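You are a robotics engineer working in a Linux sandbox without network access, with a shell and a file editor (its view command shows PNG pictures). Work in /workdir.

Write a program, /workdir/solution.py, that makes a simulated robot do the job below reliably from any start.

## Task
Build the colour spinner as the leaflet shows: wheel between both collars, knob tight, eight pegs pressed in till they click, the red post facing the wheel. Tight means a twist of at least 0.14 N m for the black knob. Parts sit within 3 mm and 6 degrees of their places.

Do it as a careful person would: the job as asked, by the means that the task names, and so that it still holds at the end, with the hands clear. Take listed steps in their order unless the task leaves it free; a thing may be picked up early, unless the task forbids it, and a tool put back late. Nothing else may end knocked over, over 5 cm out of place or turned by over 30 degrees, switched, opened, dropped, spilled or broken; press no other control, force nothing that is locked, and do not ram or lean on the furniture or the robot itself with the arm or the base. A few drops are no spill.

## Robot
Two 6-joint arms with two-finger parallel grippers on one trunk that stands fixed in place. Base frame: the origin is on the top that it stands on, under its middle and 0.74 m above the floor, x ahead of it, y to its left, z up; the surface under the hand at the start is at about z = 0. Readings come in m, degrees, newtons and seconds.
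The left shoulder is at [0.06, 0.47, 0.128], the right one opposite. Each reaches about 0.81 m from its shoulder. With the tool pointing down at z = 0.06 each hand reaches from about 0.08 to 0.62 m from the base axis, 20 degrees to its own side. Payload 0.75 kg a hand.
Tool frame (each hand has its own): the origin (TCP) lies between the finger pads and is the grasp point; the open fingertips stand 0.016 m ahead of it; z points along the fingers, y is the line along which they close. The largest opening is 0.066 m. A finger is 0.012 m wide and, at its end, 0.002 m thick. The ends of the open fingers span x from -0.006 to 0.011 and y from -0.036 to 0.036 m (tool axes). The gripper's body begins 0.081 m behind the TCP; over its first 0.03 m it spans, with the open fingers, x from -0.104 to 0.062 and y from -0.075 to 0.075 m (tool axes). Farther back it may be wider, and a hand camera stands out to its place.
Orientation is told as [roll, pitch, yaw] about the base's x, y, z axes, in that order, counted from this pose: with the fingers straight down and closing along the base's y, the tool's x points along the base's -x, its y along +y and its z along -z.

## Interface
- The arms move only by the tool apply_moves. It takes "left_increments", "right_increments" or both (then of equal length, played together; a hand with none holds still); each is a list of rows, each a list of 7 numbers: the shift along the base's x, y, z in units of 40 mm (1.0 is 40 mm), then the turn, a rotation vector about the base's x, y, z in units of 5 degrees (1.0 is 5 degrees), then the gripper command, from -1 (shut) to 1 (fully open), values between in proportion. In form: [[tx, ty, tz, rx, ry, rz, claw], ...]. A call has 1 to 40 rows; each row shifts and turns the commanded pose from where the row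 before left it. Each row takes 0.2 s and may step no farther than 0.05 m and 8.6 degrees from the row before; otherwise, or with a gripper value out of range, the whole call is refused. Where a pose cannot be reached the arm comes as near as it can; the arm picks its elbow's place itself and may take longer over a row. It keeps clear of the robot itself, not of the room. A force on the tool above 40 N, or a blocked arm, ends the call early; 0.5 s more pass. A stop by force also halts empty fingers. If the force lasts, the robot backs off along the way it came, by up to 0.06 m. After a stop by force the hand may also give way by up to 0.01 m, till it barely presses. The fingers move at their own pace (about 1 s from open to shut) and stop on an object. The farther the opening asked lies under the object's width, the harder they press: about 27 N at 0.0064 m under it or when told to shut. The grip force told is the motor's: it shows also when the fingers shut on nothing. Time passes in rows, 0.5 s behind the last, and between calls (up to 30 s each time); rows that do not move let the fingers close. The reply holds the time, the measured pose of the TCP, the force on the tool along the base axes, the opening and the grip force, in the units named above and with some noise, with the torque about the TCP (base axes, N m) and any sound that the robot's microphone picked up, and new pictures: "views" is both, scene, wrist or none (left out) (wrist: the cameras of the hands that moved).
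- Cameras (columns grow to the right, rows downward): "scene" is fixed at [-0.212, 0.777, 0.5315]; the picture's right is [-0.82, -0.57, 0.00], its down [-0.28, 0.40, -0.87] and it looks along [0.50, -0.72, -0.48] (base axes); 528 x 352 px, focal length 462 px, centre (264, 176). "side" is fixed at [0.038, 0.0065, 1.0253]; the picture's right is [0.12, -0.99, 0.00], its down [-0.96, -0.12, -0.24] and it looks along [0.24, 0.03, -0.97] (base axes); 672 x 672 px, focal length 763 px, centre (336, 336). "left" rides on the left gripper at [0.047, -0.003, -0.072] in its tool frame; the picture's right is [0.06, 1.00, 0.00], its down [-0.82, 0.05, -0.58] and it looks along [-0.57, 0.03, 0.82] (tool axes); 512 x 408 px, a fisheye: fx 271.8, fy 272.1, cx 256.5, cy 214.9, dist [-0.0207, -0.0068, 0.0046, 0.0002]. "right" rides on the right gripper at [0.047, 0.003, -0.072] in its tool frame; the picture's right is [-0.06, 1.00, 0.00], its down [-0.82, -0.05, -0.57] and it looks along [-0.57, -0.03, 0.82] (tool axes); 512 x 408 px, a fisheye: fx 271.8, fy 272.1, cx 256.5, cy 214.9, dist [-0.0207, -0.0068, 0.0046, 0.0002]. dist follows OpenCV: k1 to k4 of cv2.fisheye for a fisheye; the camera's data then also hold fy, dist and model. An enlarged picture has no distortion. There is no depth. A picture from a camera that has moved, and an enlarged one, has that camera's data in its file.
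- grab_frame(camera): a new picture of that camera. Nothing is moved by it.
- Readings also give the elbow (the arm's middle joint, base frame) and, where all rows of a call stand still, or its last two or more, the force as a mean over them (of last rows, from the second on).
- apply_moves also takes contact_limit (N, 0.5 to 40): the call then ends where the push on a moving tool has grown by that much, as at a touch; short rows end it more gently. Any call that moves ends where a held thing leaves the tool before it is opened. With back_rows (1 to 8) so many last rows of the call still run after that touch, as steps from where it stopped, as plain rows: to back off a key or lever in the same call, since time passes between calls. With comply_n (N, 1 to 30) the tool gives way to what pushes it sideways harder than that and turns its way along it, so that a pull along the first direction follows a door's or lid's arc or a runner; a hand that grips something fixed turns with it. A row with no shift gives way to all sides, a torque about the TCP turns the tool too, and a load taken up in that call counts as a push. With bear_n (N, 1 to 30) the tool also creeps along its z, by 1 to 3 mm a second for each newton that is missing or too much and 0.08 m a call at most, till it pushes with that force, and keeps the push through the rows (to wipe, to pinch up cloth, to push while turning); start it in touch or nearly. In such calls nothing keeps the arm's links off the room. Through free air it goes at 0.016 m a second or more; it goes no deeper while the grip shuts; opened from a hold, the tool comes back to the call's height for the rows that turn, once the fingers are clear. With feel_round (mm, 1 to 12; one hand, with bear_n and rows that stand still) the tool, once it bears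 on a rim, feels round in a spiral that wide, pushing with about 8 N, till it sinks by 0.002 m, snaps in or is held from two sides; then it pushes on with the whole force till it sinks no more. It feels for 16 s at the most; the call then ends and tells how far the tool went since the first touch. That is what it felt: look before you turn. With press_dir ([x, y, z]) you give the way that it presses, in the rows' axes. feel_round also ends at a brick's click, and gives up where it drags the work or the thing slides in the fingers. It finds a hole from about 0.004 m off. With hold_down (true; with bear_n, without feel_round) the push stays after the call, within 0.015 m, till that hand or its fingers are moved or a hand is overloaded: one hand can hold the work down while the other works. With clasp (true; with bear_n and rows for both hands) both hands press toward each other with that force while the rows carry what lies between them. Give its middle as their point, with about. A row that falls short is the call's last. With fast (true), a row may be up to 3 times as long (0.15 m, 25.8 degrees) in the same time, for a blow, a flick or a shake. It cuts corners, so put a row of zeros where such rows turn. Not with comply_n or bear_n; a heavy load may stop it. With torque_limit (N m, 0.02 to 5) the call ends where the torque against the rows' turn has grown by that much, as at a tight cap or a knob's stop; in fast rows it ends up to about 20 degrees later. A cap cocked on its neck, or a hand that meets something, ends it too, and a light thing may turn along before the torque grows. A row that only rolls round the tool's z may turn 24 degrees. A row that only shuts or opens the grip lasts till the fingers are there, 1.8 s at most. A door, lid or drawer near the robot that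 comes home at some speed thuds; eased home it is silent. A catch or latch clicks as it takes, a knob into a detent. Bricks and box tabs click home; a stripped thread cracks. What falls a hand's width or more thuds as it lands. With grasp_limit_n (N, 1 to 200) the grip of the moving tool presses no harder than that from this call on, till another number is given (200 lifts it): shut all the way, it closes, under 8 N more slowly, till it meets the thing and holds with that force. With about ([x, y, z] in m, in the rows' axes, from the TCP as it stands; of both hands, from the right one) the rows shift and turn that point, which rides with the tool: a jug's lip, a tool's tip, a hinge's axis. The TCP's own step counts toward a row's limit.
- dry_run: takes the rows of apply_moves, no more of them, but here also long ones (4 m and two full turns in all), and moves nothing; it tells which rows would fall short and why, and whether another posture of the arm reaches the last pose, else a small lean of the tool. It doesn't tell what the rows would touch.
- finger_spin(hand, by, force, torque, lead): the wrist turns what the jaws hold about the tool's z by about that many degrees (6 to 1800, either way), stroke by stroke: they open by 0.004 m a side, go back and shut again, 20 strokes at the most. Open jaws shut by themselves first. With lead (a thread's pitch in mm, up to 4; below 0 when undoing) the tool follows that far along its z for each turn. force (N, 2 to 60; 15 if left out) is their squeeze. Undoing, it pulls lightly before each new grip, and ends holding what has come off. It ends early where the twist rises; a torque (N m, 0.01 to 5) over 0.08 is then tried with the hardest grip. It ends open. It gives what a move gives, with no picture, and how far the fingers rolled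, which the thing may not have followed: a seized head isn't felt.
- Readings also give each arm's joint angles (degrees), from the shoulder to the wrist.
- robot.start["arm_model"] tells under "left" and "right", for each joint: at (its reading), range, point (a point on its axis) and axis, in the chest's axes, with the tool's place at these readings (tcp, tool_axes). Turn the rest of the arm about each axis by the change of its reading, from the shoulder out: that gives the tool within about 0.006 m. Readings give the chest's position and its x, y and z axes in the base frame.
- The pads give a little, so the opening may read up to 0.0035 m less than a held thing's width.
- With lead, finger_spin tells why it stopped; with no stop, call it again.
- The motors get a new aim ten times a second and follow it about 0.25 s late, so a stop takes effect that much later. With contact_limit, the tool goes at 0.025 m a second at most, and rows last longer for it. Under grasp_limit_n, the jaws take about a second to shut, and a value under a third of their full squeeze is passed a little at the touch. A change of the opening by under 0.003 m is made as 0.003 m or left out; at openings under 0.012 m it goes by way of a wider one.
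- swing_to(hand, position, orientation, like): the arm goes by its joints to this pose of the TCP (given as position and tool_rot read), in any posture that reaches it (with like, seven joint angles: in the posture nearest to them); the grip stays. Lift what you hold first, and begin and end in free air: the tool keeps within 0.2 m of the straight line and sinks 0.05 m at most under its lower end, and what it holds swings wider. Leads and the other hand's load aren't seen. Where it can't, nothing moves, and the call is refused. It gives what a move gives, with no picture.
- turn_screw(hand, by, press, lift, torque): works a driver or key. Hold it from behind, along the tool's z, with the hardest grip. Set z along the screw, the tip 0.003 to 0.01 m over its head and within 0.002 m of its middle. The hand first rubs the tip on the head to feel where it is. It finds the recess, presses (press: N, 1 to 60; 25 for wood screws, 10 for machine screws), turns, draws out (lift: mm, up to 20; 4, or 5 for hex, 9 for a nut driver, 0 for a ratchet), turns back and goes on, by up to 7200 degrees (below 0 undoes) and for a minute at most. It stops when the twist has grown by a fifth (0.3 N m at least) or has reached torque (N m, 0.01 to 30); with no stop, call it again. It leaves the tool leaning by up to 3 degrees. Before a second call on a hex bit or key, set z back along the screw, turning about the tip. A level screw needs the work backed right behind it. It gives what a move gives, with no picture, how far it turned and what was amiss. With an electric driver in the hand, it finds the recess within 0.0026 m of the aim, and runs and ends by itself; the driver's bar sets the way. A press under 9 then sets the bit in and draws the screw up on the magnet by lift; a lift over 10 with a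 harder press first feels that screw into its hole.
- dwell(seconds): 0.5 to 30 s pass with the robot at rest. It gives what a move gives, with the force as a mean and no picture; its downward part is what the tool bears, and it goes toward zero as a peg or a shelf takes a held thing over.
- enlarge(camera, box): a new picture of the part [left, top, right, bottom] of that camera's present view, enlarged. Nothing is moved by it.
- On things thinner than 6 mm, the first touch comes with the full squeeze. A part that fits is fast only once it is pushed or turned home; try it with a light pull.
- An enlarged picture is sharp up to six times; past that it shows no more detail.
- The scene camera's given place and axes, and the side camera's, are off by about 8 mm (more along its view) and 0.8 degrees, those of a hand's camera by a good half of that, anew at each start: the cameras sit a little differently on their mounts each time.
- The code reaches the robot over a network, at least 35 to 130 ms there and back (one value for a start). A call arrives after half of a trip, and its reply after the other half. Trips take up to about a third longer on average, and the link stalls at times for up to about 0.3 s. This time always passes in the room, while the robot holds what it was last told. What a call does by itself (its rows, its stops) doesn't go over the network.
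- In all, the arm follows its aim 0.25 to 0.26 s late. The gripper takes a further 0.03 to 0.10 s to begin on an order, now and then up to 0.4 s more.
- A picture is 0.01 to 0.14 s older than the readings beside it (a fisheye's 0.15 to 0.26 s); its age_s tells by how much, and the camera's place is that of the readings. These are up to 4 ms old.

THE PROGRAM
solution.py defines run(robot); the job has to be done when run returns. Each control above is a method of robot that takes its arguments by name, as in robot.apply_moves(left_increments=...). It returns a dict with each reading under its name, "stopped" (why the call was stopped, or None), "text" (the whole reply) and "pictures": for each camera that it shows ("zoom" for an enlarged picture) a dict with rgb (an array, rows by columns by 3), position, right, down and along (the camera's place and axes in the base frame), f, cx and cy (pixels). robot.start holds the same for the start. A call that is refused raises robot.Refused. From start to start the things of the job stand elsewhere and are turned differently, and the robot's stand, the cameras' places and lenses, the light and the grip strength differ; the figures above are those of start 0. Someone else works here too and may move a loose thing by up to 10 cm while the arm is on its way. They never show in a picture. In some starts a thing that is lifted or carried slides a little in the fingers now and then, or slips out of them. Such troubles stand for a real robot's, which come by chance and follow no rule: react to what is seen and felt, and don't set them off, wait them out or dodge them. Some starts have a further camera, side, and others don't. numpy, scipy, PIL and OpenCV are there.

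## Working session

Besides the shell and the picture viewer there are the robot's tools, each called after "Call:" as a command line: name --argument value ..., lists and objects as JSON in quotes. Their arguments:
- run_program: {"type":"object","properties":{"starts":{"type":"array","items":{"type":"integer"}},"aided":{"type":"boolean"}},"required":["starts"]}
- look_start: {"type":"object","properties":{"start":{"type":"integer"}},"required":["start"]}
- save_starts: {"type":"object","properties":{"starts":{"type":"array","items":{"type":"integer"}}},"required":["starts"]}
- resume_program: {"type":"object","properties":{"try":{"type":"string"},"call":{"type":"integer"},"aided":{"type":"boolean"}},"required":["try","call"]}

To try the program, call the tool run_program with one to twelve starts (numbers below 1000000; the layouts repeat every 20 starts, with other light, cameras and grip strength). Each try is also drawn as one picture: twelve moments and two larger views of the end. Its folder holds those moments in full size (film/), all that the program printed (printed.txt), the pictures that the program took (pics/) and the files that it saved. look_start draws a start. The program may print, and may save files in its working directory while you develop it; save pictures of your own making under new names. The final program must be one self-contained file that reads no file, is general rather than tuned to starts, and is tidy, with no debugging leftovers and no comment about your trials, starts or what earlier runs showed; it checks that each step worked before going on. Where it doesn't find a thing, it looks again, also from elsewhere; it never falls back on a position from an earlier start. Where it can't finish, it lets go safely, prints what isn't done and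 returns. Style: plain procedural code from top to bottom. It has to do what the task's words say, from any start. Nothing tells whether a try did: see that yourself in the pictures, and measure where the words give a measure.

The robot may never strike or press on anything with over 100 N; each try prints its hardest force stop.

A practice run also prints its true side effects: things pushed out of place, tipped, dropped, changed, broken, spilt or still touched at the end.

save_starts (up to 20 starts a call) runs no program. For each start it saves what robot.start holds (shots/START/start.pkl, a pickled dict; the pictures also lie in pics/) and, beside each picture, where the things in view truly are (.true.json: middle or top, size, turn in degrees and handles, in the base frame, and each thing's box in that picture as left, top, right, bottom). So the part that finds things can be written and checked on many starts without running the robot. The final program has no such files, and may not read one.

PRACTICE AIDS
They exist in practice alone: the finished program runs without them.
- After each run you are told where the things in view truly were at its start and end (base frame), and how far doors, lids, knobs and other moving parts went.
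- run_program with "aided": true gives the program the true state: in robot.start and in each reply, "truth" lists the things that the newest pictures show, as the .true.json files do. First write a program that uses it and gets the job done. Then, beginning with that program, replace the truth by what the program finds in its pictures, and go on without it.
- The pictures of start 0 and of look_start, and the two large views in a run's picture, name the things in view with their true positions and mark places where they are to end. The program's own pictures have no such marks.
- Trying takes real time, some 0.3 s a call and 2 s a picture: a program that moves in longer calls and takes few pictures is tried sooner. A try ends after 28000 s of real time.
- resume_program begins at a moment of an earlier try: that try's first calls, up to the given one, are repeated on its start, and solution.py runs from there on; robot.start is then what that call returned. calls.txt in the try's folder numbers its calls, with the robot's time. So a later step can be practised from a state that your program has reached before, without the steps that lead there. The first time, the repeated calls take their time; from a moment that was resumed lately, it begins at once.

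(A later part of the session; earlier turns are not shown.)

```bash
cd /workdir; cat src/a_geometry.py src/b_edges.py src/c_shapes.py
```

```text
"""Builds the colour spinner: collar, wheel, collar, knob, eight pegs, red post.

Lengths are in metres and angles in radians; a pose is a 4 x 4 matrix.
"""
import cv2
import numpy as np
from scipy.spatial.transform import Rotation

DEG = np.pi / 180
UP = np.array([0.0, 0.0, 1.0])
inv = np.linalg.inv
norm = np.linalg.norm


# ---------------------------------------------------------------- poses

def pose(shift=(0, 0, 0), turn=(0, 0, 0)):
    """The pose with this position and this rotation vector."""
    result = np.eye(4)
    result[:3, :3] = cv2.Rodrigues(np.array(turn, float))[0]
    result[:3, 3] = shift
    return result


def flat(x, y, z=0.0, yaw=0.0):
    """The pose of something that stands upright."""
    return pose((x, y, z), (0, 0, yaw))


def twist(six):
    return pose(six[:3], six[3:])


def untwist(frame):
    return np.r_[frame[:3, 3], Rotation.from_matrix(frame[:3, :3]).as_rotvec()]


def carry(frame, points):
    return np.asarray(points, float) @ frame[:3, :3].T + frame[:3, 3]


def heading(vector):
    return np.arctan2(vector[1], vector[0])


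def wrap(angle, period=2 * np.pi):
    return (angle + period / 2) % period - period / 2


def unit(vectors):
    return vectors / (norm(vectors, axis=-1, keepdims=True) + 1e-12)


# ---------------------------------------------------------------- the arms' geometry

SHOULDER = {'left': np.array([0.06, 0.47, 0.128]), 'right': np.array([0.06, -0.47, 0.128])}
UPPER_ARM, ELBOW_OFFSET, FOREARM, HAND = 0.3, 0.05955, 0.3, 0.1997
FLANGE = pose((HAND, 0, 0), (0, 90 * DEG, 0))
FINGERS_DOWN = pose(turn=(0, np.pi, 0))


def forward(side, q):
    """The tool's pose at these joint angles."""
    return (pose(SHOULDER[side], (0, 0, q[0])) @ pose(turn=(0, q[1], 0))
            @ pose((ELBOW_OFFSET, 0, UPPER_ARM), (0, q[2] - 90 * DEG, 0))
            @ pose((FOREARM, 0, 0), (q[3], 0, 0)) @ pose(turn=(0, q[4], 0))
            @ pose(turn=(q[5], 0, 0)) @ FLANGE)


def wrist_offset(side, tool):
    return tool[:3, 3] - HAND * tool[:3, 2] - SHOULDER[side]


def joints(side, tool):
    """The joint angles, elbow up, that bring the tool to this pose."""
    wrist = wrist_offset(side, tool)
    upper, span = np.hypot(UPPER_ARM, ELBOW_OFFSET), norm(wrist)
    crook = np.arctan2(ELBOW_OFFSET, UPPER_ARM)
    lift = np.arccos(np.clip((upper**2 + span**2 - FOREARM**2) / (2 * upper * span), -1, 1))
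    bend = np.arccos(np.clip((span**2 - upper**2 - FOREARM**2) / (2 * upper * FOREARM), -1, 1))
    q = [heading(wrist), np.arccos(wrist[2] / span) - lift - crook, bend + crook]
    rest = inv(flat(0, 0, 0, q[0]) @ pose(turn=(0, q[1] + q[2] - 90 * DEG, 0))) @ tool @ inv(FLANGE)
    return np.r_[q, np.arctan2(rest[1, 0], -rest[2, 0]), np.arccos(np.clip(rest[0, 0], -1, 1)),
                 np.arctan2(rest[0, 1], rest[0, 2])]


def tool_reading(reply, side):
    turn = Rotation.from_euler('xyz', reply[side + '_tool_rot'], degrees=True).as_rotvec()
    return pose(reply[side + '_position'], turn) @ FINGERS_DOWN


# ---------------------------------------------------------------- pictures and edges

def prepared(picture):
    """A picture with its camera's told pose and the colour layers that the searches use."""
    shot = dict(picture)
    shot['told'] = np.eye(4)
    shot['told'][:3, :3] = Rotation.from_matrix(
        np.array([picture['right'], picture['down'], picture['along']]).T).as_matrix()
    shot['told'][:3, 3] = picture['position']
    rgb = picture['rgb'].astype(np.float32)
    shot['plain'] = rgb * np.float32(100 / np.percentile(rgb[:200, 100:400], 75))
    red, green, blue = np.log(cv2.GaussianBlur(shot['plain'], (0, 0), 1) + 6).transpose(2, 0, 1)
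    shot['tints'] = np.dstack([blue - red, red + blue - 2 * green, green])
    rows, columns = np.indices(red.shape)
    shot['free'] = np.hypot(columns - shot['cx'], rows - shot['cy']) < 284
    return shot


def project(shot, points):
    """Pixels of points that are given in the fisheye camera's frame."""
    radius = np.hypot(points[:, 0], points[:, 1]) + 1e-12
    angle = np.arctan2(radius, points[:, 2])
    scale = angle * np.polyval([*shot['dist'][::-1], 1], angle**2) / radius
    return points[:, :2] * scale[:, None] * [shot['f'], shot['fy']] + [shot['cx'], shot['cy']]


def sample(image, pixels):
    pixels = pixels.astype(np.float32)
    return cv2.remap(image, pixels[..., 0], pixels[..., 1], cv2.INTER_LINEAR,
                     borderMode=cv2.BORDER_REPLICATE)


def in_view(shot, pixels):
    """Which pixels lie in the picture and are not covered by the fingers."""
    height, width = shot['free'].shape
    column, row = np.moveaxis(np.round(pixels).astype(int), -1, 0)
    inside = (column > 2) & (row > 2) & (column < width - 3) & (row < height - 3)
    return inside & shot['free'][np.clip(row, 0, height - 1), np.clip(column, 0, width - 1)]


def find_edges(shot, pixels, normals, reach, tint):
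    """How far along each normal the nearest strong edge lies, and its strength.

    Wide searches go by the step in the tints; where `tint` is given, only by steps of that kind.
    """
    wide = reach > 3
    pitch = max(0.5, reach / 8)
    steps = np.arange(-reach / pitch - 4, reach / pitch + 4.1) * pitch
    along = normals[:, ::-1] * [-1, 1]
    profiles = sum(sample(shot['tints' if wide else 'plain'],
                          (pixels + k * 2 * pitch * along)[:, None] + steps[:, None] * normals[:, None])
                   for k in (-1, 0, 1)) / 3
    rise = (profiles[:, :-4] + profiles[:, 1:-3] - profiles[:, 3:-1] - profiles[:, 4:]) / 2
    if not wide:
        strength = norm(rise, axis=2)
    elif tint is None:
        strength = norm(rise * [100, 100, 60], axis=2)
    else:
        strength = np.clip(rise @ tint, 0, None) * 100
    steps, index = steps[2:-2], np.arange(len(pixels))
    best = np.argmax(strength * np.exp(-0.5 * (steps / reach)**2), axis=1)
    for _ in range(3):
        best = np.clip(best, 1, len(steps) - 2)
        best += np.argmax([strength[index, best + k] for k in (-1, 0, 1)], axis=0) - 1
    peaked = (best > 0) & (best < len(steps) - 1)
    best = np.clip(best, 1, len(steps) - 2)
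    before, peak, after = (strength[index, best + k] for k in (-1, 0, 1))
    fraction = 0.5 * (before - after) / np.minimum(before - 2 * peak + after, -1e-6)
    return steps[best] + pitch * np.clip(fraction, -1, 1), peak * peaked


def fit_outline(shot, outline, seen, doubt, reaches, tint=None, start=None):
    """Moves a thing's outline onto the picture's edges.

    `seen` is the thing's expected pose in the camera's frame and `doubt` the covariance of that
    pose, as a twist in the thing's own frame. Returns the twist that fits, its covariance, the
    share of the outline in view that lies on an edge, and how many points do.
    """
    shift = np.zeros(6) if start is None else np.array(start, float)
    prior = inv(doubt)
    for reach in reaches:
        frame = seen @ twist(shift)
        points, tangents = outline(inv(frame)[:3, 3])
        pixels = project(shot, carry(frame, points))
        normals = unit(project(shot, carry(frame, points + 1e-4 * tangents)) - pixels)[:, ::-1] * [-1, 1]
        offsets, strength = find_edges(shot, pixels, normals, reach, tint)
        visible = in_view(shot, pixels) & in_view(shot, pixels + offsets[:, None] * normals)
        trust = visible * np.clip((strength - 4) / 12, 0, 1)
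        slopes = np.stack([((project(shot, carry(seen @ twist(shift + step), points)) - pixels)
                            * normals).sum(1) / 1e-5 for step in 1e-5 * np.eye(6)], axis=1)
        change = np.zeros(6)
        for width in np.array([4, 2, 1.4, 1, 1]) * max(0.35, reach / 6):
            weights = trust / (1 + ((offsets - slopes @ change) / width)**2) / (3 * width)**2
            information = prior + slopes.T @ (weights[:, None] * slopes)
            change = np.linalg.solve(information, slopes.T @ (weights * offsets) - prior @ shift)
        shift += change
    hits = (trust > 0.25) & (abs(offsets - slopes @ change) < 0.9)
    DEBUG and DEBUG(shot, seen @ twist(shift), points, visible, hits)  #DEV
    return shift, inv(information), hits.sum() / max(visible.sum(), 1), hits.sum()


def line(start, end, count):
    start, end = np.array(start, float), np.array(end, float)
    shares = (np.arange(count) + 0.5) / count
    return start + shares[:, None] * (end - start), np.tile(unit(end - start), (count, 1))


def circle(centre, radius, count, first=0.0, last=2 * np.pi):
    angles = first + (last - first) * (np.arange(count) + 0.5) / count
    cos, sin, zero = np.cos(angles), np.sin(angles), np.zeros(count)
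    return centre + radius * np.c_[cos, sin, zero], np.c_[-sin, cos, zero]


def rectangle(centre, length, width, count):
    corners = centre + np.array([[1, 1, 0], [-1, 1, 0], [-1, -1, 0], [1, -1, 0]]) * [length, width, 0] / 2
    return joined([line(corners[k - 1], corners[k], count) for k in range(4)])


def joined(outlines):
    return tuple(np.vstack(column) for column in zip(*outlines))


def lathe(*profile, sides=36):
    """Points on a round body, from pairs of height and radius."""
    return np.vstack([circle((0, 0, height), radius, sides)[0] for height, radius in profile])


def block(length, width, bottom, top):
    return np.array([[x * length / 2, y * width / 2, z] for x in (-1, 1) for y in (-1, 1) for z in (bottom, top)])


def silhouette(body, eye, count):
    """The outline of a convex body as seen from the eye, anticlockwise."""
    rays = body - eye
    ahead = unit(rays.mean(0))
    across = unit(np.cross(ahead, [0.3, 0.5, 0.1]))
    plane = rays @ np.c_[np.cross(ahead, across), across] / (rays @ ahead)[:, None]
    first = cv2.convexHull(np.float32(plane * 1000), returnPoints=False)[:, 0]
    second = np.roll(first, -1)
    lengths = norm(plane[second] - plane[first], axis=1)
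    marks = (np.arange(count) + 0.5) / count * lengths.sum()
    k = np.searchsorted(np.cumsum(lengths), marks)
    edges = body[second[k]] - body[first[k]]
    return body[second[k]] - ((np.cumsum(lengths)[k] - marks) / lengths[k])[:, None] * edges, unit(edges)


def silhouettes(bodies, eye, count):
    """The outline of several convex bodies together."""
    outlines, kept = [silhouette(body, eye, count) for body in bodies], []
    for points, tangents in outlines:
        outside = np.ones(count, bool)
        for rim, way in outlines:
            if rim is not points:
                outside &= ((points - eye) @ unit(np.cross(rim - eye, way)).T).max(1) > 0.0003
        kept.append((points[outside], tangents[outside]))
    return joined(kept)


# ---------------------------------------------------------------- shapes
# Each thing's frame lies in the middle of the face that it stands on, with z up.

BOARD_SIZE, BOARD_TOP = (0.22, 0.17), 0.014
PEG_PLACES = [np.array([x, y, BOARD_TOP]) for x in (0.0675, 0.0225, -0.0225, -0.0675) for y in (-0.058, -0.010)]
POST_PLACE = np.array([-0.087, 0.050, BOARD_TOP])

BASE_SIZE, BASE_TOP = (0.23, 0.19), 0.024
SPINDLE = np.array([-0.015, 0, 0])
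SOCKET = np.array([0.093, 0, BASE_TOP])
STUD_TIP = 0.091

WHEEL_RADIUS, DISC, HUB_RADIUS, HUB_TOP = 0.085, 0.0105, 0.016, 0.032
HOLE_RING, HOLE_RADIUS, SECTOR_RADIUS = 0.0693, 0.00345, 0.063
SECTORS = np.array([(40, 80, 190), (215, 210, 205), (45, 135, 65), (215, 115, 40),
                    (115, 55, 160), (45, 45, 45), (175, 35, 35), (215, 180, 35)], float)
TRAY_FLOOR = 0.006

PEG_BODY = lathe((0, 0.0065), (0.0175, 0.0065), (0.0188, 0.0056), (0.0196, 0.0035), (0.02, 0.0005))
STUD = lathe((0.079, 0.005), (0.080, 0.005), (0.090, 0.0027), (0.091, 0.0017)) + SPINDLE

# A finger's edges at no opening: along the inner face, across the tip, along the back.
FINGER = np.array([[-22.9, 6.2, -45], [-0.6, 0, 16], [7.4, 0, 16], [9.2, 1.86, 16], [14.3, 13.4, -10]]) / 1000


def finger_outline(opening):
    edges = []
    for sign in (-1, 1):
        root, low, high, corner, back = (FINGER + [0, opening / 2, 0]) * [1, sign, 1]
        for start, end, count, trim in ((root, low, 24, 0.05), (low, high, 8, 0.2), (corner, back, 16, 0.08)):
            points, tangents = line(start + trim * (end - start), end - trim * (end - start), count)
            edges.append((points, -sign * tangents))
    return joined(edges)


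def finger_patches(opening):
    """Polygons in the tool's frame that cover the two fingers as the hand's camera sees them."""
    corners = np.array([[-31, 8, -68], *(FINGER * 1000), [20, 13, -20], [27, 32, -25], [20, 70, -68]]) / 1000
    rim = joined([line(corners[k - 1], corners[k], 12) for k in range(len(corners))])[0]
    return [(rim + [0, opening / 2, 0]) * [1, sign, 1] for sign in (-1, 1)]


def board_outline(eye):
    return silhouette(block(*BOARD_SIZE, 0, BOARD_TOP), eye, 140)


def pegs_outline(eye):
    return joined([board_outline(eye)] + [silhouette(PEG_BODY + place, eye, 16) for place in PEG_PLACES])


def base_outline(eye):
    return rectangle(BASE_TOP * UP, *BASE_SIZE, 40)


def base_details(eye):
    return joined([base_outline(eye), rectangle(SOCKET, 0.0155, 0.0155, 5), silhouette(STUD, eye, 24)])


def hole(number):
    return np.array([HOLE_RING * np.cos(number * 45 * DEG), HOLE_RING * np.sin(number * 45 * DEG), DISC])


def spokes(aside):
    """The straight borders of the coloured sectors, each shifted sideways by these lengths."""
    return [line(*carry(flat(0, 0, DISC, k * 45 * DEG), [(0.024, shift, 0), (0.061, shift, 0)]), 5)
            for k in range(8) for shift in aside]


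WHEEL_ARCS = [circle(DISC * UP, SECTOR_RADIUS, 10, (45 * k + 4) * DEG, (45 * k + 41) * DEG) for k in range(8)]
WHEEL_OUTLINE = joined(WHEEL_ARCS + spokes([0]) + [circle(DISC * UP, WHEEL_RADIUS, 50)])
WHEEL_DETAILS = joined(WHEEL_ARCS + [circle(DISC * UP, WHEEL_RADIUS, 80)]
                       + [circle(hole(k), HOLE_RADIUS, 12) for k in range(8)])


def wheel_outline(eye):
    return WHEEL_OUTLINE


def wheel_details(eye):
    return WHEEL_DETAILS


def slab_pattern(size, tint):
    """What a rectangle that stands out by this tint looks like from above."""
    def pattern(x, y):
        depth = np.minimum(size[0] / 2 - abs(x), size[1] / 2 - abs(y))
        return (np.clip(depth / 0.006, -1, 1) * (abs(depth) < 0.018))[..., None] * tint, abs(depth) < 0.018
    return pattern


def wheel_pattern(x, y):
    red, green, blue = np.log(SECTORS[(np.arctan2(y, x) // (45 * DEG)).astype(int) % 8]).transpose(2, 0, 1)
    return (np.dstack([blue - red, red + blue - 2 * green, 0 * red]),
            (np.hypot(x, y) > 0.025) & (np.hypot(x, y) < SECTOR_RADIUS))


TEAL, WALNUT = np.array([1.0, 0, 0]), np.array([0, 2.0, 0])
BIG = {
    'board': dict(pattern=slab_pattern(BOARD_SIZE, TEAL), face=BOARD_TOP, tint=TEAL,
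                  outline=board_outline, details=pegs_outline),
    'base': dict(pattern=slab_pattern(BASE_SIZE, WALNUT), face=BASE_TOP, tint=WALNUT,
                 outline=base_outline, details=base_details),
    'wheel': dict(pattern=wheel_pattern, face=DISC, tint=None,
                  outline=wheel_outline, details=wheel_details),
}


def top_view(shot, height, centre, half, pitch):
    """Where the points of a level square fall in the picture, and the points themselves."""
    ticks = np.arange(-round(half / pitch), round(half / pitch) + 1) * pitch
    points = np.stack([*np.meshgrid(centre[0] + ticks, centre[1] + ticks),
                       np.full((len(ticks),) * 2, height)], axis=-1)
    return project(shot, carry(inv(camera(shot)), points.reshape(-1, 3))).reshape(len(ticks), -1, 2), points


def search(shot, name, floor, centre, half):
    """The likeliest poses of the board, the base or the wheel near a point, best first."""
    pitch, size = 0.004, 0.172
    pixels, points = top_view(shot, floor + BIG[name]['face'], centre, half + size, pitch)
    valid = np.float32(in_view(shot, pixels))[..., None]
    view = sample(shot['tints'], pixels)
    if name != 'wheel':
        usual = np.median(view[valid[..., 0] > 0], axis=0)
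        view = np.clip(view, usual - [0.2, 0.2, 1], usual + [0.8, 0.3, 1]).astype(np.float32)
    filled = cv2.GaussianBlur(view * valid, (0, 0), 4) / (cv2.GaussianBlur(valid, (0, 0), 4)[..., None] + 1e-9)
    view = np.where(valid > 0, view, filled)
    margin = round(size / pitch)
    x, y = np.meshgrid(*[np.arange(-margin, margin + 1) * pitch] * 2)
    yaws, scores = np.arange(0, 360, 6) * DEG, []
    for yaw in yaws:
        values, area = BIG[name]['pattern'](x * np.cos(yaw) + y * np.sin(yaw), y * np.cos(yaw) - x * np.sin(yaw))
        template = np.float32((values - values[area].mean(0)) * area[..., None])
        scores.append(cv2.matchTemplate(view, template, cv2.TM_CCORR))
    scores, found = np.array(scores), []
    for _ in range(4):
        k, row, column = np.unravel_index(np.argmax(scores), scores.shape)
        found.append(flat(*points[row + margin, column + margin, :2], floor, yaws[k]))
        scores[abs(wrap(yaws - yaws[k])) < 20 * DEG, max(row - 6, 0):row + 7, max(column - 6, 0):column + 7] = -np.inf
    return found
```

```bash
cd /workdir; cat src/d_motion.py src/e_seeing.py
```

```text
# ---------------------------------------------------------------- what the program knows

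FULL_OPENING = 0.066
STIFFNESS = np.array([43, 260, 330, 15, 70, 15])  # of the joints, in N m per radian
BLOCKS = {'left': np.arange(0, 12), 'right': np.arange(12, 24),
          'board': np.arange(24, 30), 'base': np.arange(30, 36), 'wheel': np.arange(36, 42)}
ARM_DOUBT = np.r_[np.array([1, 0.5, 0.5, 2.2, 1.5, 2.5]) * DEG, [0.0006] * 3, [0.3 * DEG] * 3]

job = {}     # the robot, and the covariance of the arms' errors and the things' poses
arms = {}    # for each arm its readings, its commanded pose and its calibration
things = {}  # poses of the board, the base and the wheel


class Trouble(Exception):
    """Something did not go as planned."""


def require(condition, otherwise):
    if not condition:
        raise Trouble(otherwise)


def begin(robot):
    job.update(robot=robot, doubt=np.diag(np.r_[ARM_DOUBT, ARM_DOUBT, np.zeros(18)]**2))
    things.clear()
    for side in SHOULDER:
        arms[side] = dict(command=tool_reading(robot.start, side), asked=FULL_OPENING, error=np.zeros(12),
                          bias=np.zeros(6), way=np.zeros(6), mount=None, held=None, aim_known=False)
    note(robot.start)


def note(reply):
    job['snapped'] = job.get('snapped') or 'snap' in reply['text'] or 'click' in reply['text']
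    for side, arm in arms.items():
        arm.update(reading=tool_reading(reply, side), opening=reply[side + '_grip_width'],
                   squeeze=reply[side + '_grip_force'], angles=list(reply[side + '_joint angles']),
                   force=np.array(reply[side + '_contact_force']), moment=np.array(reply[side + '_moment']))
    return reply


def true_pose(side, reading=None, error=None):
    """Where the tool truly is: the joints' readings are off by constant angles."""
    reading = arms[side]['reading'] if reading is None else reading
    error = arms[side]['error'] if error is None else error
    return forward(side, joints(side, reading) + error[:6]) @ twist(error[6:])


def wanted_joints(side, tool):
    """The readings of the joints when the tool is truly at this pose."""
    error = arms[side]['error']
    return joints(side, tool @ inv(twist(error[6:]))) - error[:6]


# ---------------------------------------------------------------- moving

def slack(q):
    """How far gravity pulls each joint off its aim, and how far friction holds it back."""
    elbow = ELBOW_OFFSET * np.cos(q[1]) + UPPER_ARM * np.sin(q[1])
    forearm = FOREARM * np.sin(q[1] + q[2])
    sag = np.array([0, 3.0 * elbow + 2.0 * forearm, 2.1 * forearm, 0, 0, 0])
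    return sag * DEG, np.array([0.27, 0.42 + 1.4 * max(elbow, 0), 0.5, 0.17, 0.17, 0.3]) * DEG


def give(side, q, force):
    """How far the joints' aims have to lead for the fingertips to press down with this force."""
    heights = [carry(forward(side, q + step), PINCH)[2] for step in np.vstack([np.zeros(6), 1e-5 * np.eye(6)])]
    return -force * (heights[1:] - heights[0]) / 1e-5 / STIFFNESS


def rows_between(start, end, opening):
    shift = end[:3, 3] - start[:3, 3]
    turn = Rotation.from_matrix(end[:3, :3] @ start[:3, :3].T).as_rotvec()
    count = int(max(norm(shift) / 0.048, norm(turn) / (8.3 * DEG))) + 1
    return [[*map(float, shift / count / 0.04), *map(float, turn / count / (5 * DEG)),
             float(2 * opening / FULL_OPENING - 1)]] * count


def lose_aim(side):
    """After a stop or a call that steers by itself, the commanded pose is only roughly known."""
    arms[side].update(command=arms[side]['reading'], aim_known=False)


def regain_aim(side):
    """Sets the commanded pose anew. The hand has to be in free air."""
    arm = arms[side]
    if not arm['aim_known']:
        aim = raised(arm['reading'], 0.01)
        angles = Rotation.from_matrix((aim @ FINGERS_DOWN)[:3, :3]).as_euler('xyz', degrees=True)
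        note(job['robot'].swing_to(hand=side, position=aim[:3, 3].tolist(), orientation=angles.tolist(), like=arm['angles']))
        arm.update(command=aim, aim_known=True)


def move(side, *legs, opening=None, rest=0, push=None, **options):
    """Moves the tool through true poses, each given with the length of its steps.

    The aims lead the joints by their sag and friction. What is still missing at the end of a
    move through free air is remembered and made up for in the next ones.
    """
    arm = arms[side]
    arm['asked'] = arm['asked'] if opening is None else opening
    q, rows, free = joints(side, arm['reading']), [], push is None
    first = q
    for goal, step in legs:
        target = wanted_joints(side, goal)
        origin, start, end = q, forward(side, q)[:3, 3], forward(side, target)[:3, 3]
        count = int(max(norm(end - start), 0.25 * abs(target - q).max()) / step) + 1
        for share in np.arange(1, count + 1) / count:
            between = forward(side, origin + share * (target - origin))
            between[:3, 3] = start + share * (end - start)
            before, q = q, joints(side, between)
            arm['way'] = np.where(abs(q - before) * count > 0.05 * DEG, np.sign(q - before), arm['way'])
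            sag, friction = slack(q)
            command = forward(side, q - sag + arm['way'] * friction + arm['bias'] + give(side, q, push or 0))
            rows += rows_between(arm['command'], command, arm['asked'])
            arm['command'] = command
    rows += rows_between(arm['command'], arm['command'], arm['asked']) * rest
    while rows:
        part, rows = rows[:40], rows[40:]
        wanted = {key: value for key, value in options.items() if key != 'views' or not rows}
        reply = note(job['robot'].apply_moves(**{side + '_increments': part}, **wanted))
        if reply['stopped']:
            LOG('STOP', reply['stopped'], SOUND(reply))  #DEV
            lose_aim(side)
            require(not free, f'the {side} arm was stopped')
            return reply
    if free and legs and arm['aim_known']:
        if norm((arm['reading'] - forward(side, q))[:3, 3]) > 0.025:
            LOG('SHORT', reply['text'])  #DEV
            lose_aim(side)
            raise Trouble(f'the {side} arm fell short')
        arm['bias'] += 0.5 * np.clip(q - joints(side, arm['reading']), -DEG, DEG)
    LOG('  move', side[0], reply['clock'], true_pose(side)[:3, 3] * 1000, 'miss', (arm['reading'] - forward(side, q))[:3, 3] * 1000, (joints(side, arm['reading']) - q) / DEG, 'dq', (q - first) / DEG, 'F', arm['force'], 'M', arm['moment'] * 100, 'lead', (joints(side, arm['command']) - joints(side, arm['reading']) + slack(q)[0]) / DEG, 'w', arm['opening'], arm['squeeze'], SOUND(reply))  #DEV
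    return reply


def grasp_pose(point, yaw, lean=0.0):
    """The tool's pose with its fingertips at a point, leaning so that they point along `yaw`."""
    return flat(*point, yaw) @ pose(turn=(0, -lean, 0)) @ FINGERS_DOWN @ pose(-PINCH)


def raised(frame, height):
    return flat(0, 0, height) @ frame


PINCH = np.array([0.004, 0, 0.016])
FAST, SLOW = 0.03, 0.004


# ---------------------------------------------------------------- seeing

def calibrate_fingers(side, shot):
    """Finds the camera's place on the hand from the fingers in its picture."""
    arm = arms[side]
    seen = inv(shot['told']) @ arm['reading']
    outline = finger_outline(arm['opening'])
    fits = [fit_outline(shot, lambda eye: outline, seen, np.diag([0.005] * 3 + [0.004] * 3)**2,
                        (20, 14, 9, 5, 3, 2), -UP, (x, y, 0, 0, 0, 0))
            for x in (-0.008, -0.003, 0.003, 0.008) for y in (-0.006, 0, 0.006)]
    shift, _, share, _ = max(fits, key=lambda fit: fit[3])
    shot.pop('marks', 0)  #DEV
    LOG('fingers', side, shift[:3] * 1000, share)  #DEV
    if share > 0.88:
        arm['mount'] = inv(seen @ twist(shift))


def camera(shot):
    """Where the camera was when it took this picture."""
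    return true_pose(shot['side'], shot['reading']) @ arms[shot['side']]['mount']


def cover(shot, points, margin=3):
    """Marks the polygon with these corners, given in the camera's frame, as hidden."""
    mask = cv2.fillPoly(np.zeros(shot['free'].shape, np.uint8), [np.int32(project(shot, points))], 1)
    shot['free'] = shot['free'] & (cv2.dilate(mask, np.ones((2 * margin + 1,) * 2)) == 0)


def cover_body(shot, points):
    """Marks what a convex body with these points, given in the base frame, hides."""
    seen = carry(inv(camera(shot)), points)
    cover(shot, seen[cv2.convexHull(np.float32(project(shot, seen)), returnPoints=False)[:, 0]], 2)


def look(side, *legs, opening=None):
    """Moves, lets the arm come to rest and returns its camera's picture."""
    arm = arms[side]
    reply = move(side, *legs, opening=opening, rest=3, views='wrist')
    shot = prepared(reply['pictures'][side])
    KEEP(side, shot)  #DEV
    if arm['mount'] is None:
        calibrate_fingers(side, shot)
        if arm['mount'] is None:
            return None
    shot.update(side=side, reading=arm['reading'])
    for patch in finger_patches(arm['opening']):
        cover(shot, carry(inv(arm['mount']), patch))
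    return shot


def loosen(name, sideways, turn, height=0.0, tilt=0.0):
    """Widens the doubt about a thing's pose."""
    index = BLOCKS[name]
    job['doubt'][index, index] += np.array([sideways, sideways, height, tilt, tilt, turn])**2


def forget(name):
    job['doubt'][BLOCKS[name], :] = job['doubt'][:, BLOCKS[name]] = 0
    loosen(name, 0.01, 4 * DEG, 0.001, 0.15 * DEG)


def measure(shot, name, guess, reaches):
    """Fits the board, the base or the wheel, and relates the fit to all that is in doubt."""
    side, arm, shape = shot['side'], arms[shot['side']], BIG[name]
    seen = inv(camera(shot)) @ guess
    slopes = np.zeros((6, len(job['doubt'])))
    slopes[:, BLOCKS[name]] = np.eye(6)
    for column, step in zip(BLOCKS[side], 1e-4 * np.eye(12)):
        shifted = true_pose(side, shot['reading'], arm['error'] + step) @ arm['mount']
        slopes[:, column] = untwist(inv(shifted @ seen) @ guess) / 1e-4
    doubt = slopes @ job['doubt'] @ slopes.T + np.diag([0.0003] * 3 + [0.1 * DEG] * 3)**2
    start = fit_outline(shot, shape['outline'], seen, doubt, reaches, shape['tint'])[0]
    shift, left, share, hits = fit_outline(shot, shape['details'], seen, doubt, (4, 3, 2, 2), None, start)
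    return dict(guess=guess, shift=shift, doubt=doubt, left=left, slopes=slopes, share=share, hits=hits)


def adopt(shot, name, fit):
    """Lets a fit correct the thing's pose and the arm's calibration."""
    gain = job['doubt'] @ fit['slopes'].T @ inv(fit['doubt'])
    change = gain @ fit['shift']
    job['doubt'] -= gain @ (fit['doubt'] - fit['left']) @ gain.T
    things[name] = fit['guess']
    for key in things:
        things[key] = things[key] @ twist(change[BLOCKS[key]])
    for side, arm in arms.items():
        arm['error'] = arm['error'] + change[BLOCKS[side]]
    LOG('see', name, '%.2f' % fit['share'], fit['hits'], fit['shift'][:3] * 1000, fit['shift'][3:] / DEG, 'at', things[name][:3, 3] * 1000, '%.1f' % (heading(things[name][:, 0]) / DEG), 'err', arms[shot['side']]['error'][:6] / DEG)  #DEV


def socket_darkness(shot, frame):
    """How much darker the picture is at the base's socket than around it."""
    spots = np.vstack([circle(SOCKET, 0.003, 8)[0], circle(SOCKET, 0.016, 8)[0]])
    pixels = project(shot, carry(inv(camera(shot)) @ frame, spots))
    brightness = sample(shot['tints'], pixels[None])[0, :, 2]
    return (np.median(brightness[8:]) - np.median(brightness[:8])) * in_view(shot, pixels[:8]).all()


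def track(shot, name):
    """Looks for a thing where it was last seen."""
    fit = measure(shot, name, things[name], (9, 5))
    good = fit['share'] > 0.55 and fit['hits'] > 30
    if good:
        adopt(shot, name, fit)
    else:
        LOG('lost', name, fit['share'], fit['hits'])  #DEV
    return good


def discover(shot, name, floor, centre, half):
    """Looks for a thing anywhere near a point."""
    before = job['doubt'].copy()
    forget(name)
    fits = [measure(shot, name, guess, (20, 14, 9, 5)) for guess in search(shot, name, floor, centre, half)]
    if name == 'base':
        fits = [fit for fit in fits if socket_darkness(shot, fit['guess'] @ twist(fit['shift'])) > 0.4]
    fits = [fit for fit in fits if fit['share'] > 0.75 and fit['hits'] > 100]
    if fits:
        adopt(shot, name, max(fits, key=lambda fit: fit['hits']))
    else:
        job['doubt'] = before
        LOG('not found', name)  #DEV
    return bool(fits)
```

```bash
cd /workdir; cat src/f_parts.py src/g_hands.py
```

```text
# ---------------------------------------------------------------- the small parts

SHAFT = np.vstack([block(0.0138, 0.0126, -0.01, 0.072), block(0.0126, 0.0138, -0.01, 0.072)])
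POINTER = np.array([[x, y, z] for z in (0.0645, 0.072)
                    for x, y in ((0, -0.007), (0, 0.007), (0.022, -0.007), (0.022, 0.007), (0.042, 0))])

# bodies: convex pieces; rings: round edges seen from above, as height and radius; grip: where the
# fingertips go; colour: the range of its tints; tint: how it stands out; face: the height of what
# shows in that colour; area: of that from above.
PARTS = {
    'collar': dict(bodies=[lathe((0, 0.012), (0.012, 0.012))], rings=[(0.012, 0.0054), (0.012, 0.012)],
                   lean=20, width=0.024, grip=(0, 0, 0.0065), colour=[(-3, -3, 3), (-1.1, -0.62, 7)],
                   tint=np.array([-0.6, -0.6, 0]), face=0.012, area=3.6e-4),
    'knob': dict(bodies=[lathe((0, 0.009), (0.013, 0.009)),
                         lathe((0.0125, 0.016), (0.025, 0.016), (0.027, 0.008), sides=10)], rings=[],
                 lean=0, width=0.031, grip=(-0.004, 0, 0.005), colour=[(-0.35, -0.2, 0), (0.2, 0.2, 4.1)],
                 tint=-UP, face=0.021, area=8e-4),
    'peg': dict(bodies=[PEG_BODY, lathe((0, 0.0033), (-0.0062, 0.0033), (-0.008, 0.0021))], rings=[],
                lean=25, width=0.013, grip=(0, 0, 0.005), colour=[(-0.3, -0.16, 4.7), (0.2, 0.2, 7)],
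                tint=UP, face=0.015, area=1.8e-4),
    'post': dict(bodies=[SHAFT, POINTER], rings=[],
                 lean=20, width=0.014, grip=(0, 0, 0.05), colour=[(-3, 0.55, 0), (0.2, 4, 7)],
                 tint=np.array([0, 0.8, 0]), face=0.05, area=9e-4),
    'wheel': dict(bodies=[lathe((0, WHEEL_RADIUS), (DISC, WHEEL_RADIUS))],
                  lean=0, width=0.032, grip=(-0.002, 0, DISC + 0.005)),
}


def part_outline(kind, sunk=-1.0):
    """A part's outline; what lies below the height `sunk` is hidden in a hole."""
    if kind == 'wheel':
        return wheel_details
    bodies = [np.maximum(body, [-1, -1, sunk]) for body in PARTS[kind]['bodies'] if body[:, 2].max() > sunk]
    rings = [circle(height * UP, radius, 16) for height, radius in PARTS[kind]['rings']]
    return lambda eye: joined([silhouettes(bodies, eye, 48)] + rings)


def relief(points, margin=0.0):
    """The height of the table, the board, the base or the wheel under these points."""
    heights = np.zeros(np.shape(points)[:-1])
    for name, size, top in (('board', BOARD_SIZE, BOARD_TOP), ('base', BASE_SIZE, BASE_TOP)):
        inside = (abs(carry(inv(things[name]), points)[..., :2]) < np.array(size) / 2 + margin).all(-1)
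        heights = np.where(inside, things[name][2, 3] + top, heights)
    inside = norm((points - things['wheel'][:3, 3])[..., :2], axis=-1) < WHEEL_RADIUS + margin
    return np.where(inside, things['wheel'][2, 3] + DISC, heights)


def support(point):
    """Which of the big things lies under a point, if any."""
    height = relief(point)
    return next((name for name, top in (('wheel', DISC), ('base', BASE_TOP), ('board', BOARD_TOP))
                 if abs(things[name][2, 3] + top - height) < 1e-6), None)


def fit_standing(shot, kind, guess, doubt, rise=0.0007):
    """Fits an upright part within about `doubt` of a pose. Returns its pose and how well it fits."""
    seen = inv(camera(shot)) @ guess
    reach = 1.5 * doubt * shot['f'] / norm(seen[:3, 3])
    turn = {'knob': 15 * DEG, 'post': 5 * DEG}.get(kind, 0.001)
    spread = np.diag([doubt, doubt, rise, 0.5 * DEG, 0.5 * DEG, turn])**2
    outline = part_outline(kind, sunk=0)
    start = fit_outline(shot, outline, seen, spread, [size for size in (20, 14, 9) if size < reach] + [5],
                        PARTS[kind]['tint'])[0]
    shift, _, share, hits = fit_outline(shot, outline, seen, spread, (3, 2, 2), None, start)
    found = guess @ twist(shift)
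    return flat(*found[:3, 3], heading(found[:, 0])), share * (hits > 20)


def coloured(shot, kind, frame):
    """The share of a part's outline, drawn in a little, that shows the part's colour."""
    seen, points = inv(camera(shot)) @ frame, []
    for body in PARTS[kind]['bodies']:
        rim = silhouette(np.maximum(body, [-1, -1, 0]), inv(seen)[:3, 3], 24)[0]
        points += [0.7 * rim + 0.3 * rim.mean(0)] * int(body[:, 2].max() > 0)
    pixels = project(shot, carry(seen, np.vstack(points)))
    return (cv2.inRange(sample(shot['tints'], pixels[None]), *PARTS[kind]['colour'])[0] > 0).mean()


def blobs(shot, kind, centre, half):
    """The places near a point where the picture shows a patch of this part's colour and size."""
    shape, eye = PARTS[kind], camera(shot)[:3, 3]
    pixels, points = top_view(shot, BOARD_TOP + shape['face'], centre, half, 0.001)
    mask = cv2.inRange(sample(shot['tints'], pixels), *shape['colour']) * in_view(shot, pixels)
    count, labels, stats, _ = cv2.connectedComponentsWithStats(cv2.morphologyEx(mask, cv2.MORPH_OPEN, np.ones((3, 3))))
    places = []
    for k in range(1, count):
        if 0.25 < stats[k, cv2.CC_STAT_AREA] * 1e-6 / shape['area'] < 4:
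            ray = points[labels == k].mean(0) - eye
            floor = relief(eye + ray)
            places.append(eye + ray * (floor + shape['face'] - eye[2]) / ray[2] - shape['face'] * UP)
    return places


def spot(shot, kind, centre, half):
    """The poses of all upright parts of this kind that the picture shows near a point."""
    if kind == 'post':
        guesses = [things['board'] @ flat(*POST_PLACE, k * 90 * DEG) for k in range(4)]
    else:
        guesses = [flat(*place, yaw) for place in blobs(shot, kind, centre, half)
                   for yaw in ((0, 18 * DEG) if kind == 'knob' else (0,))]
    found = []
    for frame, share in sorted((fit_standing(shot, kind, guess, 0.005) for guess in guesses), key=lambda fit: -fit[1]):
        if share > 0.6 and all(norm((frame - other)[:3, 3]) > 0.01 for other in found):
            LOG('   spot', kind, frame[:3, 3] * 1000, '%.0f %.2f' % (heading(frame[:, 0]) / DEG, share))  #DEV
            found.append(frame)
    return found


# ---------------------------------------------------------------- choosing how to reach

TRAVEL = 0.115   # fingertips and what they carry pass everything at this height
SPREAD = 0.018   # how much wider than a part the fingers open for it
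PARKED = {'left': (0.36, 0.38, 0.18), 'right': (0.36, -0.32, 0.18)}


def other(side):
    return 'left' if side == 'right' else 'right'


def azimuth(side, point):
    return heading(point[:2] - SHOULDER[side][:2])


def ease(side, tool):
    """How well the arm can take a pose: 1 is easy, and below 0 it is at a limit."""
    q, span = wanted_joints(side, tool), norm(wrist_offset(side, tool))
    inward = q[0] * (1 if side == 'right' else -1)
    elbow_inward = (ELBOW_OFFSET * np.cos(q[1]) + UPPER_ARM * np.sin(q[1])) * np.sin(inward)
    roll, bend, spin = abs(q[3:] / DEG)
    return min(1, (76 - inward / DEG) / 3, (elbow_inward + 0.035) / 0.025, (0.596 - span) / 0.025, (span - 0.17) / 0.05,
               (bend - 15) / 20, (122 - bend) / 10, (85 - roll) / 20, (168 - spin) / 15) - roll / 400 - spin / 1500


def viewpoint(side, point, nearest=-1):
    """How well, and from which pose, the hand's camera can look at a point."""
    options = []
    for back, lean in ((-0.04, 0), (0.03, 10), (0.1, 20), (0.17, 25)):
        for yaw in np.arange(-90, 91, 15) * DEG:
            tool = grasp_pose(carry(flat(*point[:2], 0.17, yaw), (-back, 0, 0)), yaw, lean * DEG)
            if back >= nearest:
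                options.append((ease(side, tool) - 3 * back - 0.1 * abs(yaw), tool))
    return max(options, key=lambda option: option[0])


def hand_points(opening):
    """Points on the fingers, the gripper's body and its camera, in the tool's frame."""
    levels = np.arange(-80, 17, 4)
    low, high, inner, outer = (np.interp(levels, [-81, -45, -10, 16], marks) for marks in (
        [-31, -23, -10, -1], [28, 26, 14, 9], [8, 6, 2.6, 0], [45, 29, 13.4, 2]))
    finger = np.vstack([np.c_[low + share * (high - low), y, levels] for share in (0, 0.5, 1) for y in (inner, outer)])
    finger = finger / 1000 + [0, opening / 2, 0]
    body = [(x, y, -0.081) for x in np.linspace(-0.104, 0.062, 12) for y in np.linspace(-0.075, 0.075, 11)]
    camera = [(x, y, -0.062) for x in (0.04, 0.055, 0.07) for y in (-0.02, 0, 0.02)]
    return np.vstack([finger, finger * [1, -1, 1], body, camera])


def obstacles(point):
    """Upright cylinders, as x, y, radius and top, round everything but what stands at this point."""
    found = [(0, 0, 0.06, 1), (*carry(things['base'], SPINDLE)[:2], 0.016, 0.108)]
    standing = [(kind, frame) for kind, frames in job['loose'].items() for frame in frames]
    standing += [('peg', things['wheel'] @ flat(*hole(k))) for k in job['pegs']]
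    for kind, frame in standing:
        for body in PARTS[kind]['bodies'] * int(norm(frame[:2, 3] - point[:2]) > 0.008):
            points = carry(frame, body)
            middle = (points.max(0) + points.min(0))[:2] / 2
            found.append((*middle, norm(points[:, :2] - middle, axis=1).max(), points[:, 2].max()))
    return np.array([each for each in found if norm(each[:2] - point[:2]) > 0.008])


def merit(side, tool, hand, around):
    """How well the hand can come down to a pose between the things around it."""
    reach = min(ease(side, tool), ease(side, raised(tool, max(TRAVEL - tool[2, 3], 0.02))))
    if reach < -1:
        return reach - 10
    points = carry(tool, hand)
    beside = norm(points[:, None, :2] - around[:, :2], axis=2) - around[:, 2]
    room = np.maximum(beside, points[:, 2:] - around[:, 3]).min()
    above = (points[:, 2] - relief(points, 0.003)).min()
    return reach + min(0, room / 0.008 - 1, above / 0.002 - 1)


def grasp(kind, part, yaw, lean):
    """The tool's pose on an upright part."""
    return grasp_pose(part[:3, 3] + carry(flat(0, 0, 0, yaw), PARTS[kind]['grip']), yaw, lean)


def grasps(kind, part, leans=range(0, 46, 5)):
    """For each hand, lean and way round of holding an upright part, the best merit and its yaw."""
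    hand, around, best = hand_points(PARTS[kind]['width'] + SPREAD), obstacles(part[:3, 3]), {}
    for side in arms:
        if kind == 'post':
            ways_round = [[heading(part[:, 0])], [heading(-part[:, 0])]]
        else:
            ways_round = [azimuth(side, part[:3, 3]) + np.arange(-75, 76, 15) * DEG]
        for lean in leans:
            for k, yaws in enumerate(ways_round):
                best[side, lean, k] = max((merit(side, grasp(kind, part, yaw, lean * DEG), hand, around), yaw) for yaw in yaws)
    return best


def best_way(kind, taking, putting):
    """The best way to hold a part, given the grasps where it is taken and where it is put."""
    ways = []
    for key in putting:
        merits = taking[key][0], putting[key][0]
        ways.append(dict(key=key, side=key[0], lean=key[1] * DEG, yaw=taking[key][1], end=putting[key][1], merit=min(merits),
                         worth=min(merits) + 0.2 * max(merits) - abs(key[1] - PARTS[kind]['lean']) / 500))
    return max(ways, key=lambda way: way['worth'])


# ---------------------------------------------------------------- getting about and keeping track

def route(side, goal):
    """The legs that bring the tool over everything to a pose."""
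    held, start = arms[side]['held'], true_pose(side)
    height = TRAVEL + 0.016 + (0 if held is None else held['hang'])
    if norm(goal[:2, 3] - start[:2, 3]) < 0.012:
        return [(goal, FAST)]
    legs = [(raised(frame, height - frame[2, 3]), FAST) for frame in (start, goal) if frame[2, 3] < height]
    return legs + [(goal, FAST)]


def settle(goal):
    """The legs that end at a pose always from the same side, so that friction acts alike."""
    start = raised(goal, 0.012)
    start[:3, 3] += 0.005 * goal[:3, 1]
    return [(start, 0.01), (goal, SLOW)]


def park(side):
    goal = grasp_pose(PARKED[side], 0)
    if norm((goal - true_pose(side))[:3, 3]) > 0.02:
        move(side, *route(side, goal))


def view(point, side=None, nearest=-1):
    """Looks at a point from above, with the hand that gets there best."""
    if side is None:
        side = max(arms, key=lambda side: viewpoint(side, point)[0] - 2 * (arms[side]['held'] is not None))
    park(other(side))
    opening = FULL_OPENING if arms[side]['held'] is None else None
    return look(side, *route(side, viewpoint(side, point, nearest)[1]), opening=opening)


def unhidden(shot, name):
    """The picture without the parts of it where something stands in front of this thing."""
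    hiding = [carry(held_pose(side), body) for side, arm in arms.items() if arm['held']
              for body in PARTS[arm['held']['kind']]['bodies']]
    if job['mounted'] and name != 'board':
        bodies = [STACK] + [PEG_BODY + hole(k) for k in job['pegs']] + PARTS['wheel']['bodies'] * (name == 'base')
        hiding += [carry(things['wheel'], body) for body in bodies]
    rest = dict(shot)
    for points in hiding:
        cover_body(rest, points)
    return rest


def tie(name):
    """Once the wheel is on the spindle, the base and the wheel shift together."""
    if job['mounted'] and name != 'board':
        gap = (things['wheel'][:3, 3] - carry(things['base'], SPINDLE))[:2]
        things['base' if name == 'wheel' else 'wheel'][:2, 3] += gap if name == 'wheel' else -gap


def follow(shot, name):
    """Keeps up with the board, the base or the wheel, which may have shifted a little."""
    loosen(name, 0.0015, *((4 * DEG, 0.0002, 0.2 * DEG) if name == 'wheel' else (0.3 * DEG,)))
    shot.setdefault('marks', [])  #DEV
    found = track(unhidden(shot, name), name)
    tie(name)
    return found


def count_sectors(shot):
    """Tells by the sectors' colours which of the wheel's eight holes is which."""
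    middles = circle(DISC * UP, 0.048, 8)[0]
    pixels = project(shot, carry(inv(camera(shot)) @ things['wheel'], middles))
    tints, colours = sample(shot['tints'], pixels[None])[0, :, :2], wheel_pattern(*middles.T[:2, None])[0][0, :, :2]
    costs = [np.minimum(norm(tints - np.roll(colours, k, 0), axis=1), 1) @ in_view(shot, pixels) for k in range(8)]
    LOG('sectors', np.array(costs))  #DEV
    if min(costs) < costs[0] - 1:
        things['wheel'] = things['wheel'] @ flat(0, 0, 0, np.argmin(costs) * 45 * DEG)


def locate(name, side=None):
    """Makes sure where the board, the base or the wheel is. Returns the picture that shows it."""
    last = things[name][:3, 3].copy()
    for aside in ((0, 0), (0, -0.1), (0, 0.1), (0.08, 0), (-0.08, 0)):
        shot = view(last[:2] + aside, side)
        found = follow(shot, name)
        if not found and job['mounted'] and name != 'board':
            found = discover(shot, 'wheel', things['wheel'][2, 3], last, 0.14)
            tie('wheel')
            found = found and (name == 'wheel' or discover(unhidden(shot, name), name, 0, things[name][:3, 3], 0.04))
        elif not found:
            found = discover(shot, name, last[2], last, 0.14)
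        if found:
            if name == 'wheel':
                count_sectors(unhidden(shot, name))
            return shot
    raise Trouble(f'the {name} is not to be found')


def in_place(kind, frame):
    """Whether a part at this pose is one of those that are already fitted."""
    if norm(frame[:2, 3] - carry(things['base'], SPINDLE)[:2]) < 0.022:
        return True
    return kind == 'peg' and any(norm((frame[:3, 3] - carry(things['wheel'], hole(k)))[:2]) < 0.012 for k in job['pegs'])


def find(kind):
    """The poses of the loose parts of this kind, looked for first where one was last."""
    for name in [job['left on'].pop(kind, 'board'), 'board', 'base']:
        shot = locate(name)
        job['loose'] = {each: [frame for frame in spot(shot, each, things[name][:3, 3], 0.16) if not in_place(each, frame)]
                        for each in ('collar', 'knob', 'peg', 'post')}
        if job['loose'][kind]:
            return job['loose'][kind]
    raise Trouble(f'no loose {kind} is to be found')


# ---------------------------------------------------------------- taking and putting

def held_pose(side):
    return true_pose(side) @ arms[side]['held']['pose']


def holding(side):
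    arm = arms[side]
    return arm['held'] is not None and abs(arm['opening'] + 0.0015 - PARTS[arm['held']['kind']]['width']) < 0.004


def see_held(shot, side):
    """Measures how the part sits in the fingers."""
    held = arms[side]['held']
    require(holding(side), f'the {held["kind"]} is not in the fingers')
    outline, seen = part_outline(held['kind']), inv(camera(shot)) @ held_pose(side)
    doubt = np.diag([0.002, 0.0007, 0.002, 1 * DEG, 3 * DEG, 5 * DEG if held['kind'] == 'knob' else 0.01])**2
    if held['kind'] == 'wheel':
        doubt = np.diag([0.002, 0.002, 0.002, 2 * DEG, 2 * DEG, 3 * DEG])**2
    fits = [fit_outline(shot, outline, seen, doubt, reaches) for reaches in ((3, 2, 2), (12, 8, 5, 3, 2))]
    shift, _, share, _ = max(fits, key=lambda fit: fit[3])
    if share > 0.5:
        held['pose'] = held['pose'] @ twist(shift)
    LOG('   held', held['kind'], '%.2f' % share, shift[:3] * 1000, shift[3:] / DEG, 'in tool', held['pose'][:3, 3] * 1000, 'world', held_pose(side)[:3, 3] * 1000, held_pose(side)[:2, 2] / DEG)  #DEV
    require(share > 0.5, f'the {held["kind"]} is not seen in the fingers')


def refit(shot, kind, part, doubt):
    """A standing part's pose in a new picture."""
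    if kind == 'wheel':
        require(follow(shot, 'wheel'), 'the wheel is not where it was')
        return things['wheel']
    name = support(part[:3, 3])
    if name:
        place = inv(things[name]) @ part
        follow(shot, name)
        part = things[name] @ place
    part, share = fit_standing(shot, kind, part, doubt)
    LOG('   refit', kind, part[:3, 3] * 1000, '%.2f' % share)  #DEV
    require(share > 0.55, f'the {kind} is not where it was')
    return part


def pick(kind, part, way):
    """Takes a standing part and lifts it a little."""
    side, shape = way['side'], PARTS[kind]
    arm, turn = arms[side], way['yaw'] - heading(part[:, 0])
    LOG('PICK', kind, side, *['%s %.0f' % (k, way[k] / DEG) for k in ('lean', 'yaw', 'end')], '%.2f' % way['merit'])  #DEV

    def goal():
        return grasp(kind, part, heading(part[:, 0]) + turn, way['lean'])

    top = HUB_TOP if kind == 'wheel' else max(body[:, 2].max() for body in shape['bodies'])
    over = top - shape['grip'][2] + 0.012
    park(other(side))
    shot = look(side, *route(side, raised(goal(), over + 0.02)), (raised(goal(), over), SLOW), opening=shape['width'] + SPREAD)
    part = refit(shot, kind, part, 0.005)
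    for _ in range(3):
        shot = look(side, (raised(goal(), over), 0.008), (goal(), SLOW))
        part = refit(shot, kind, part, 0.002)
        LOG('   pick miss', (inv(goal()) @ true_pose(side))[:3, 3] * 1000)  #DEV
        if norm((goal() - true_pose(side))[:3, 3]) < 0.002:
            break
    move(side, opening=0, rest=5)
    if kind in ('collar', 'peg'):
        part = flat(*part[:3, 3], way['yaw'])
    arm['held'] = dict(kind=kind, pose=inv(true_pose(side)) @ part, hang=shape['grip'][2] + 0.01, way=way)
    arm['held']['pose'][1, 3] = 0
    require(holding(side), f'the fingers missed the {kind}')
    see_held(look(side, (raised(true_pose(side), 0.03), SLOW)), side)


def bearing(side, target):
    """The tool's pose that sets the held part upright at a target."""
    held = arms[side]['held']
    tool = inv(held['pose'])
    turn = heading(target[:, 0]) if held['kind'] == 'post' else held['way']['end'] + 90 * DEG - heading(tool[:, 1])
    return flat(*target[:3, 3], turn) @ tool


def hover(side, anchor, place, height, tolerance, watcher=None):
    """Holds the part over its place on the anchor. Returns the tool's pose that puts it there."""
    def goal():
        return bearing(side, things[anchor] @ place)

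    def check(*legs):
        if watcher:
            move(side, *legs)
        shot = look(watcher) if watcher else look(side, *legs)
        see_held(shot, side)
        require(follow(shot, anchor), f'the {anchor} is not where it was')

    if norm((goal() - true_pose(side))[:2, 3]) > 0.012:
        check(*route(side, raised(goal(), max(height + 0.02, TRAVEL - (things[anchor] @ place)[2, 3]))))
    for count in range(5):
        check(*settle(raised(goal(), height)))
        miss = held_pose(side)[:3, 3] - (things[anchor] @ place)[:3, 3] - height * UP
        LOG('   hover miss', miss * 1000)  #DEV
        if norm(miss[:2]) < tolerance * (1 + count / 4):
            break
    return goal()


def feel_round(side):
    """Lets the tool feel round in a small spiral until the part sinks."""
    reply = note(job['robot'].apply_moves(**{side + '_increments': [[0, 0, 0, 0, 0, 0, -1]] * 5},
                                          bear_n=5, press_dir=[0, 0, -1], feel_round=3))
    lose_aim(side)
    LOG('  BEAR', reply['clock'], true_pose(side)[:3, 3] * 1000, 'part', held_pose(side)[:3, 3] * 1000, arms[side]['force'], SOUND(reply))  #DEV


def lower(side, goal, heights):
    """Lowers the tool by stages to a pose, feeling for the way wherever the part is held up."""
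    for height in heights:
        if true_pose(side)[2, 3] - goal[2, 3] > height + 0.002:
            move(side, (raised(goal, height), SLOW), push=0)
        if true_pose(side)[2, 3] - goal[2, 3] > height + 0.004:
            feel_round(side)
            goal = raised(true_pose(side), goal[2, 3] - true_pose(side)[2, 3])
    return true_pose(side)[2, 3] - goal[2, 3]


def let_go(side, rise=0.05):
    """Opens the fingers and lifts the hand."""
    arm = arms[side]
    move(side, opening=min(arm['opening'] + SPREAD, FULL_OPENING), rest=4)
    arm['held'] = None
    move(side, (raised(true_pose(side), rise), 0.008), push=0)
    regain_aim(side)
```

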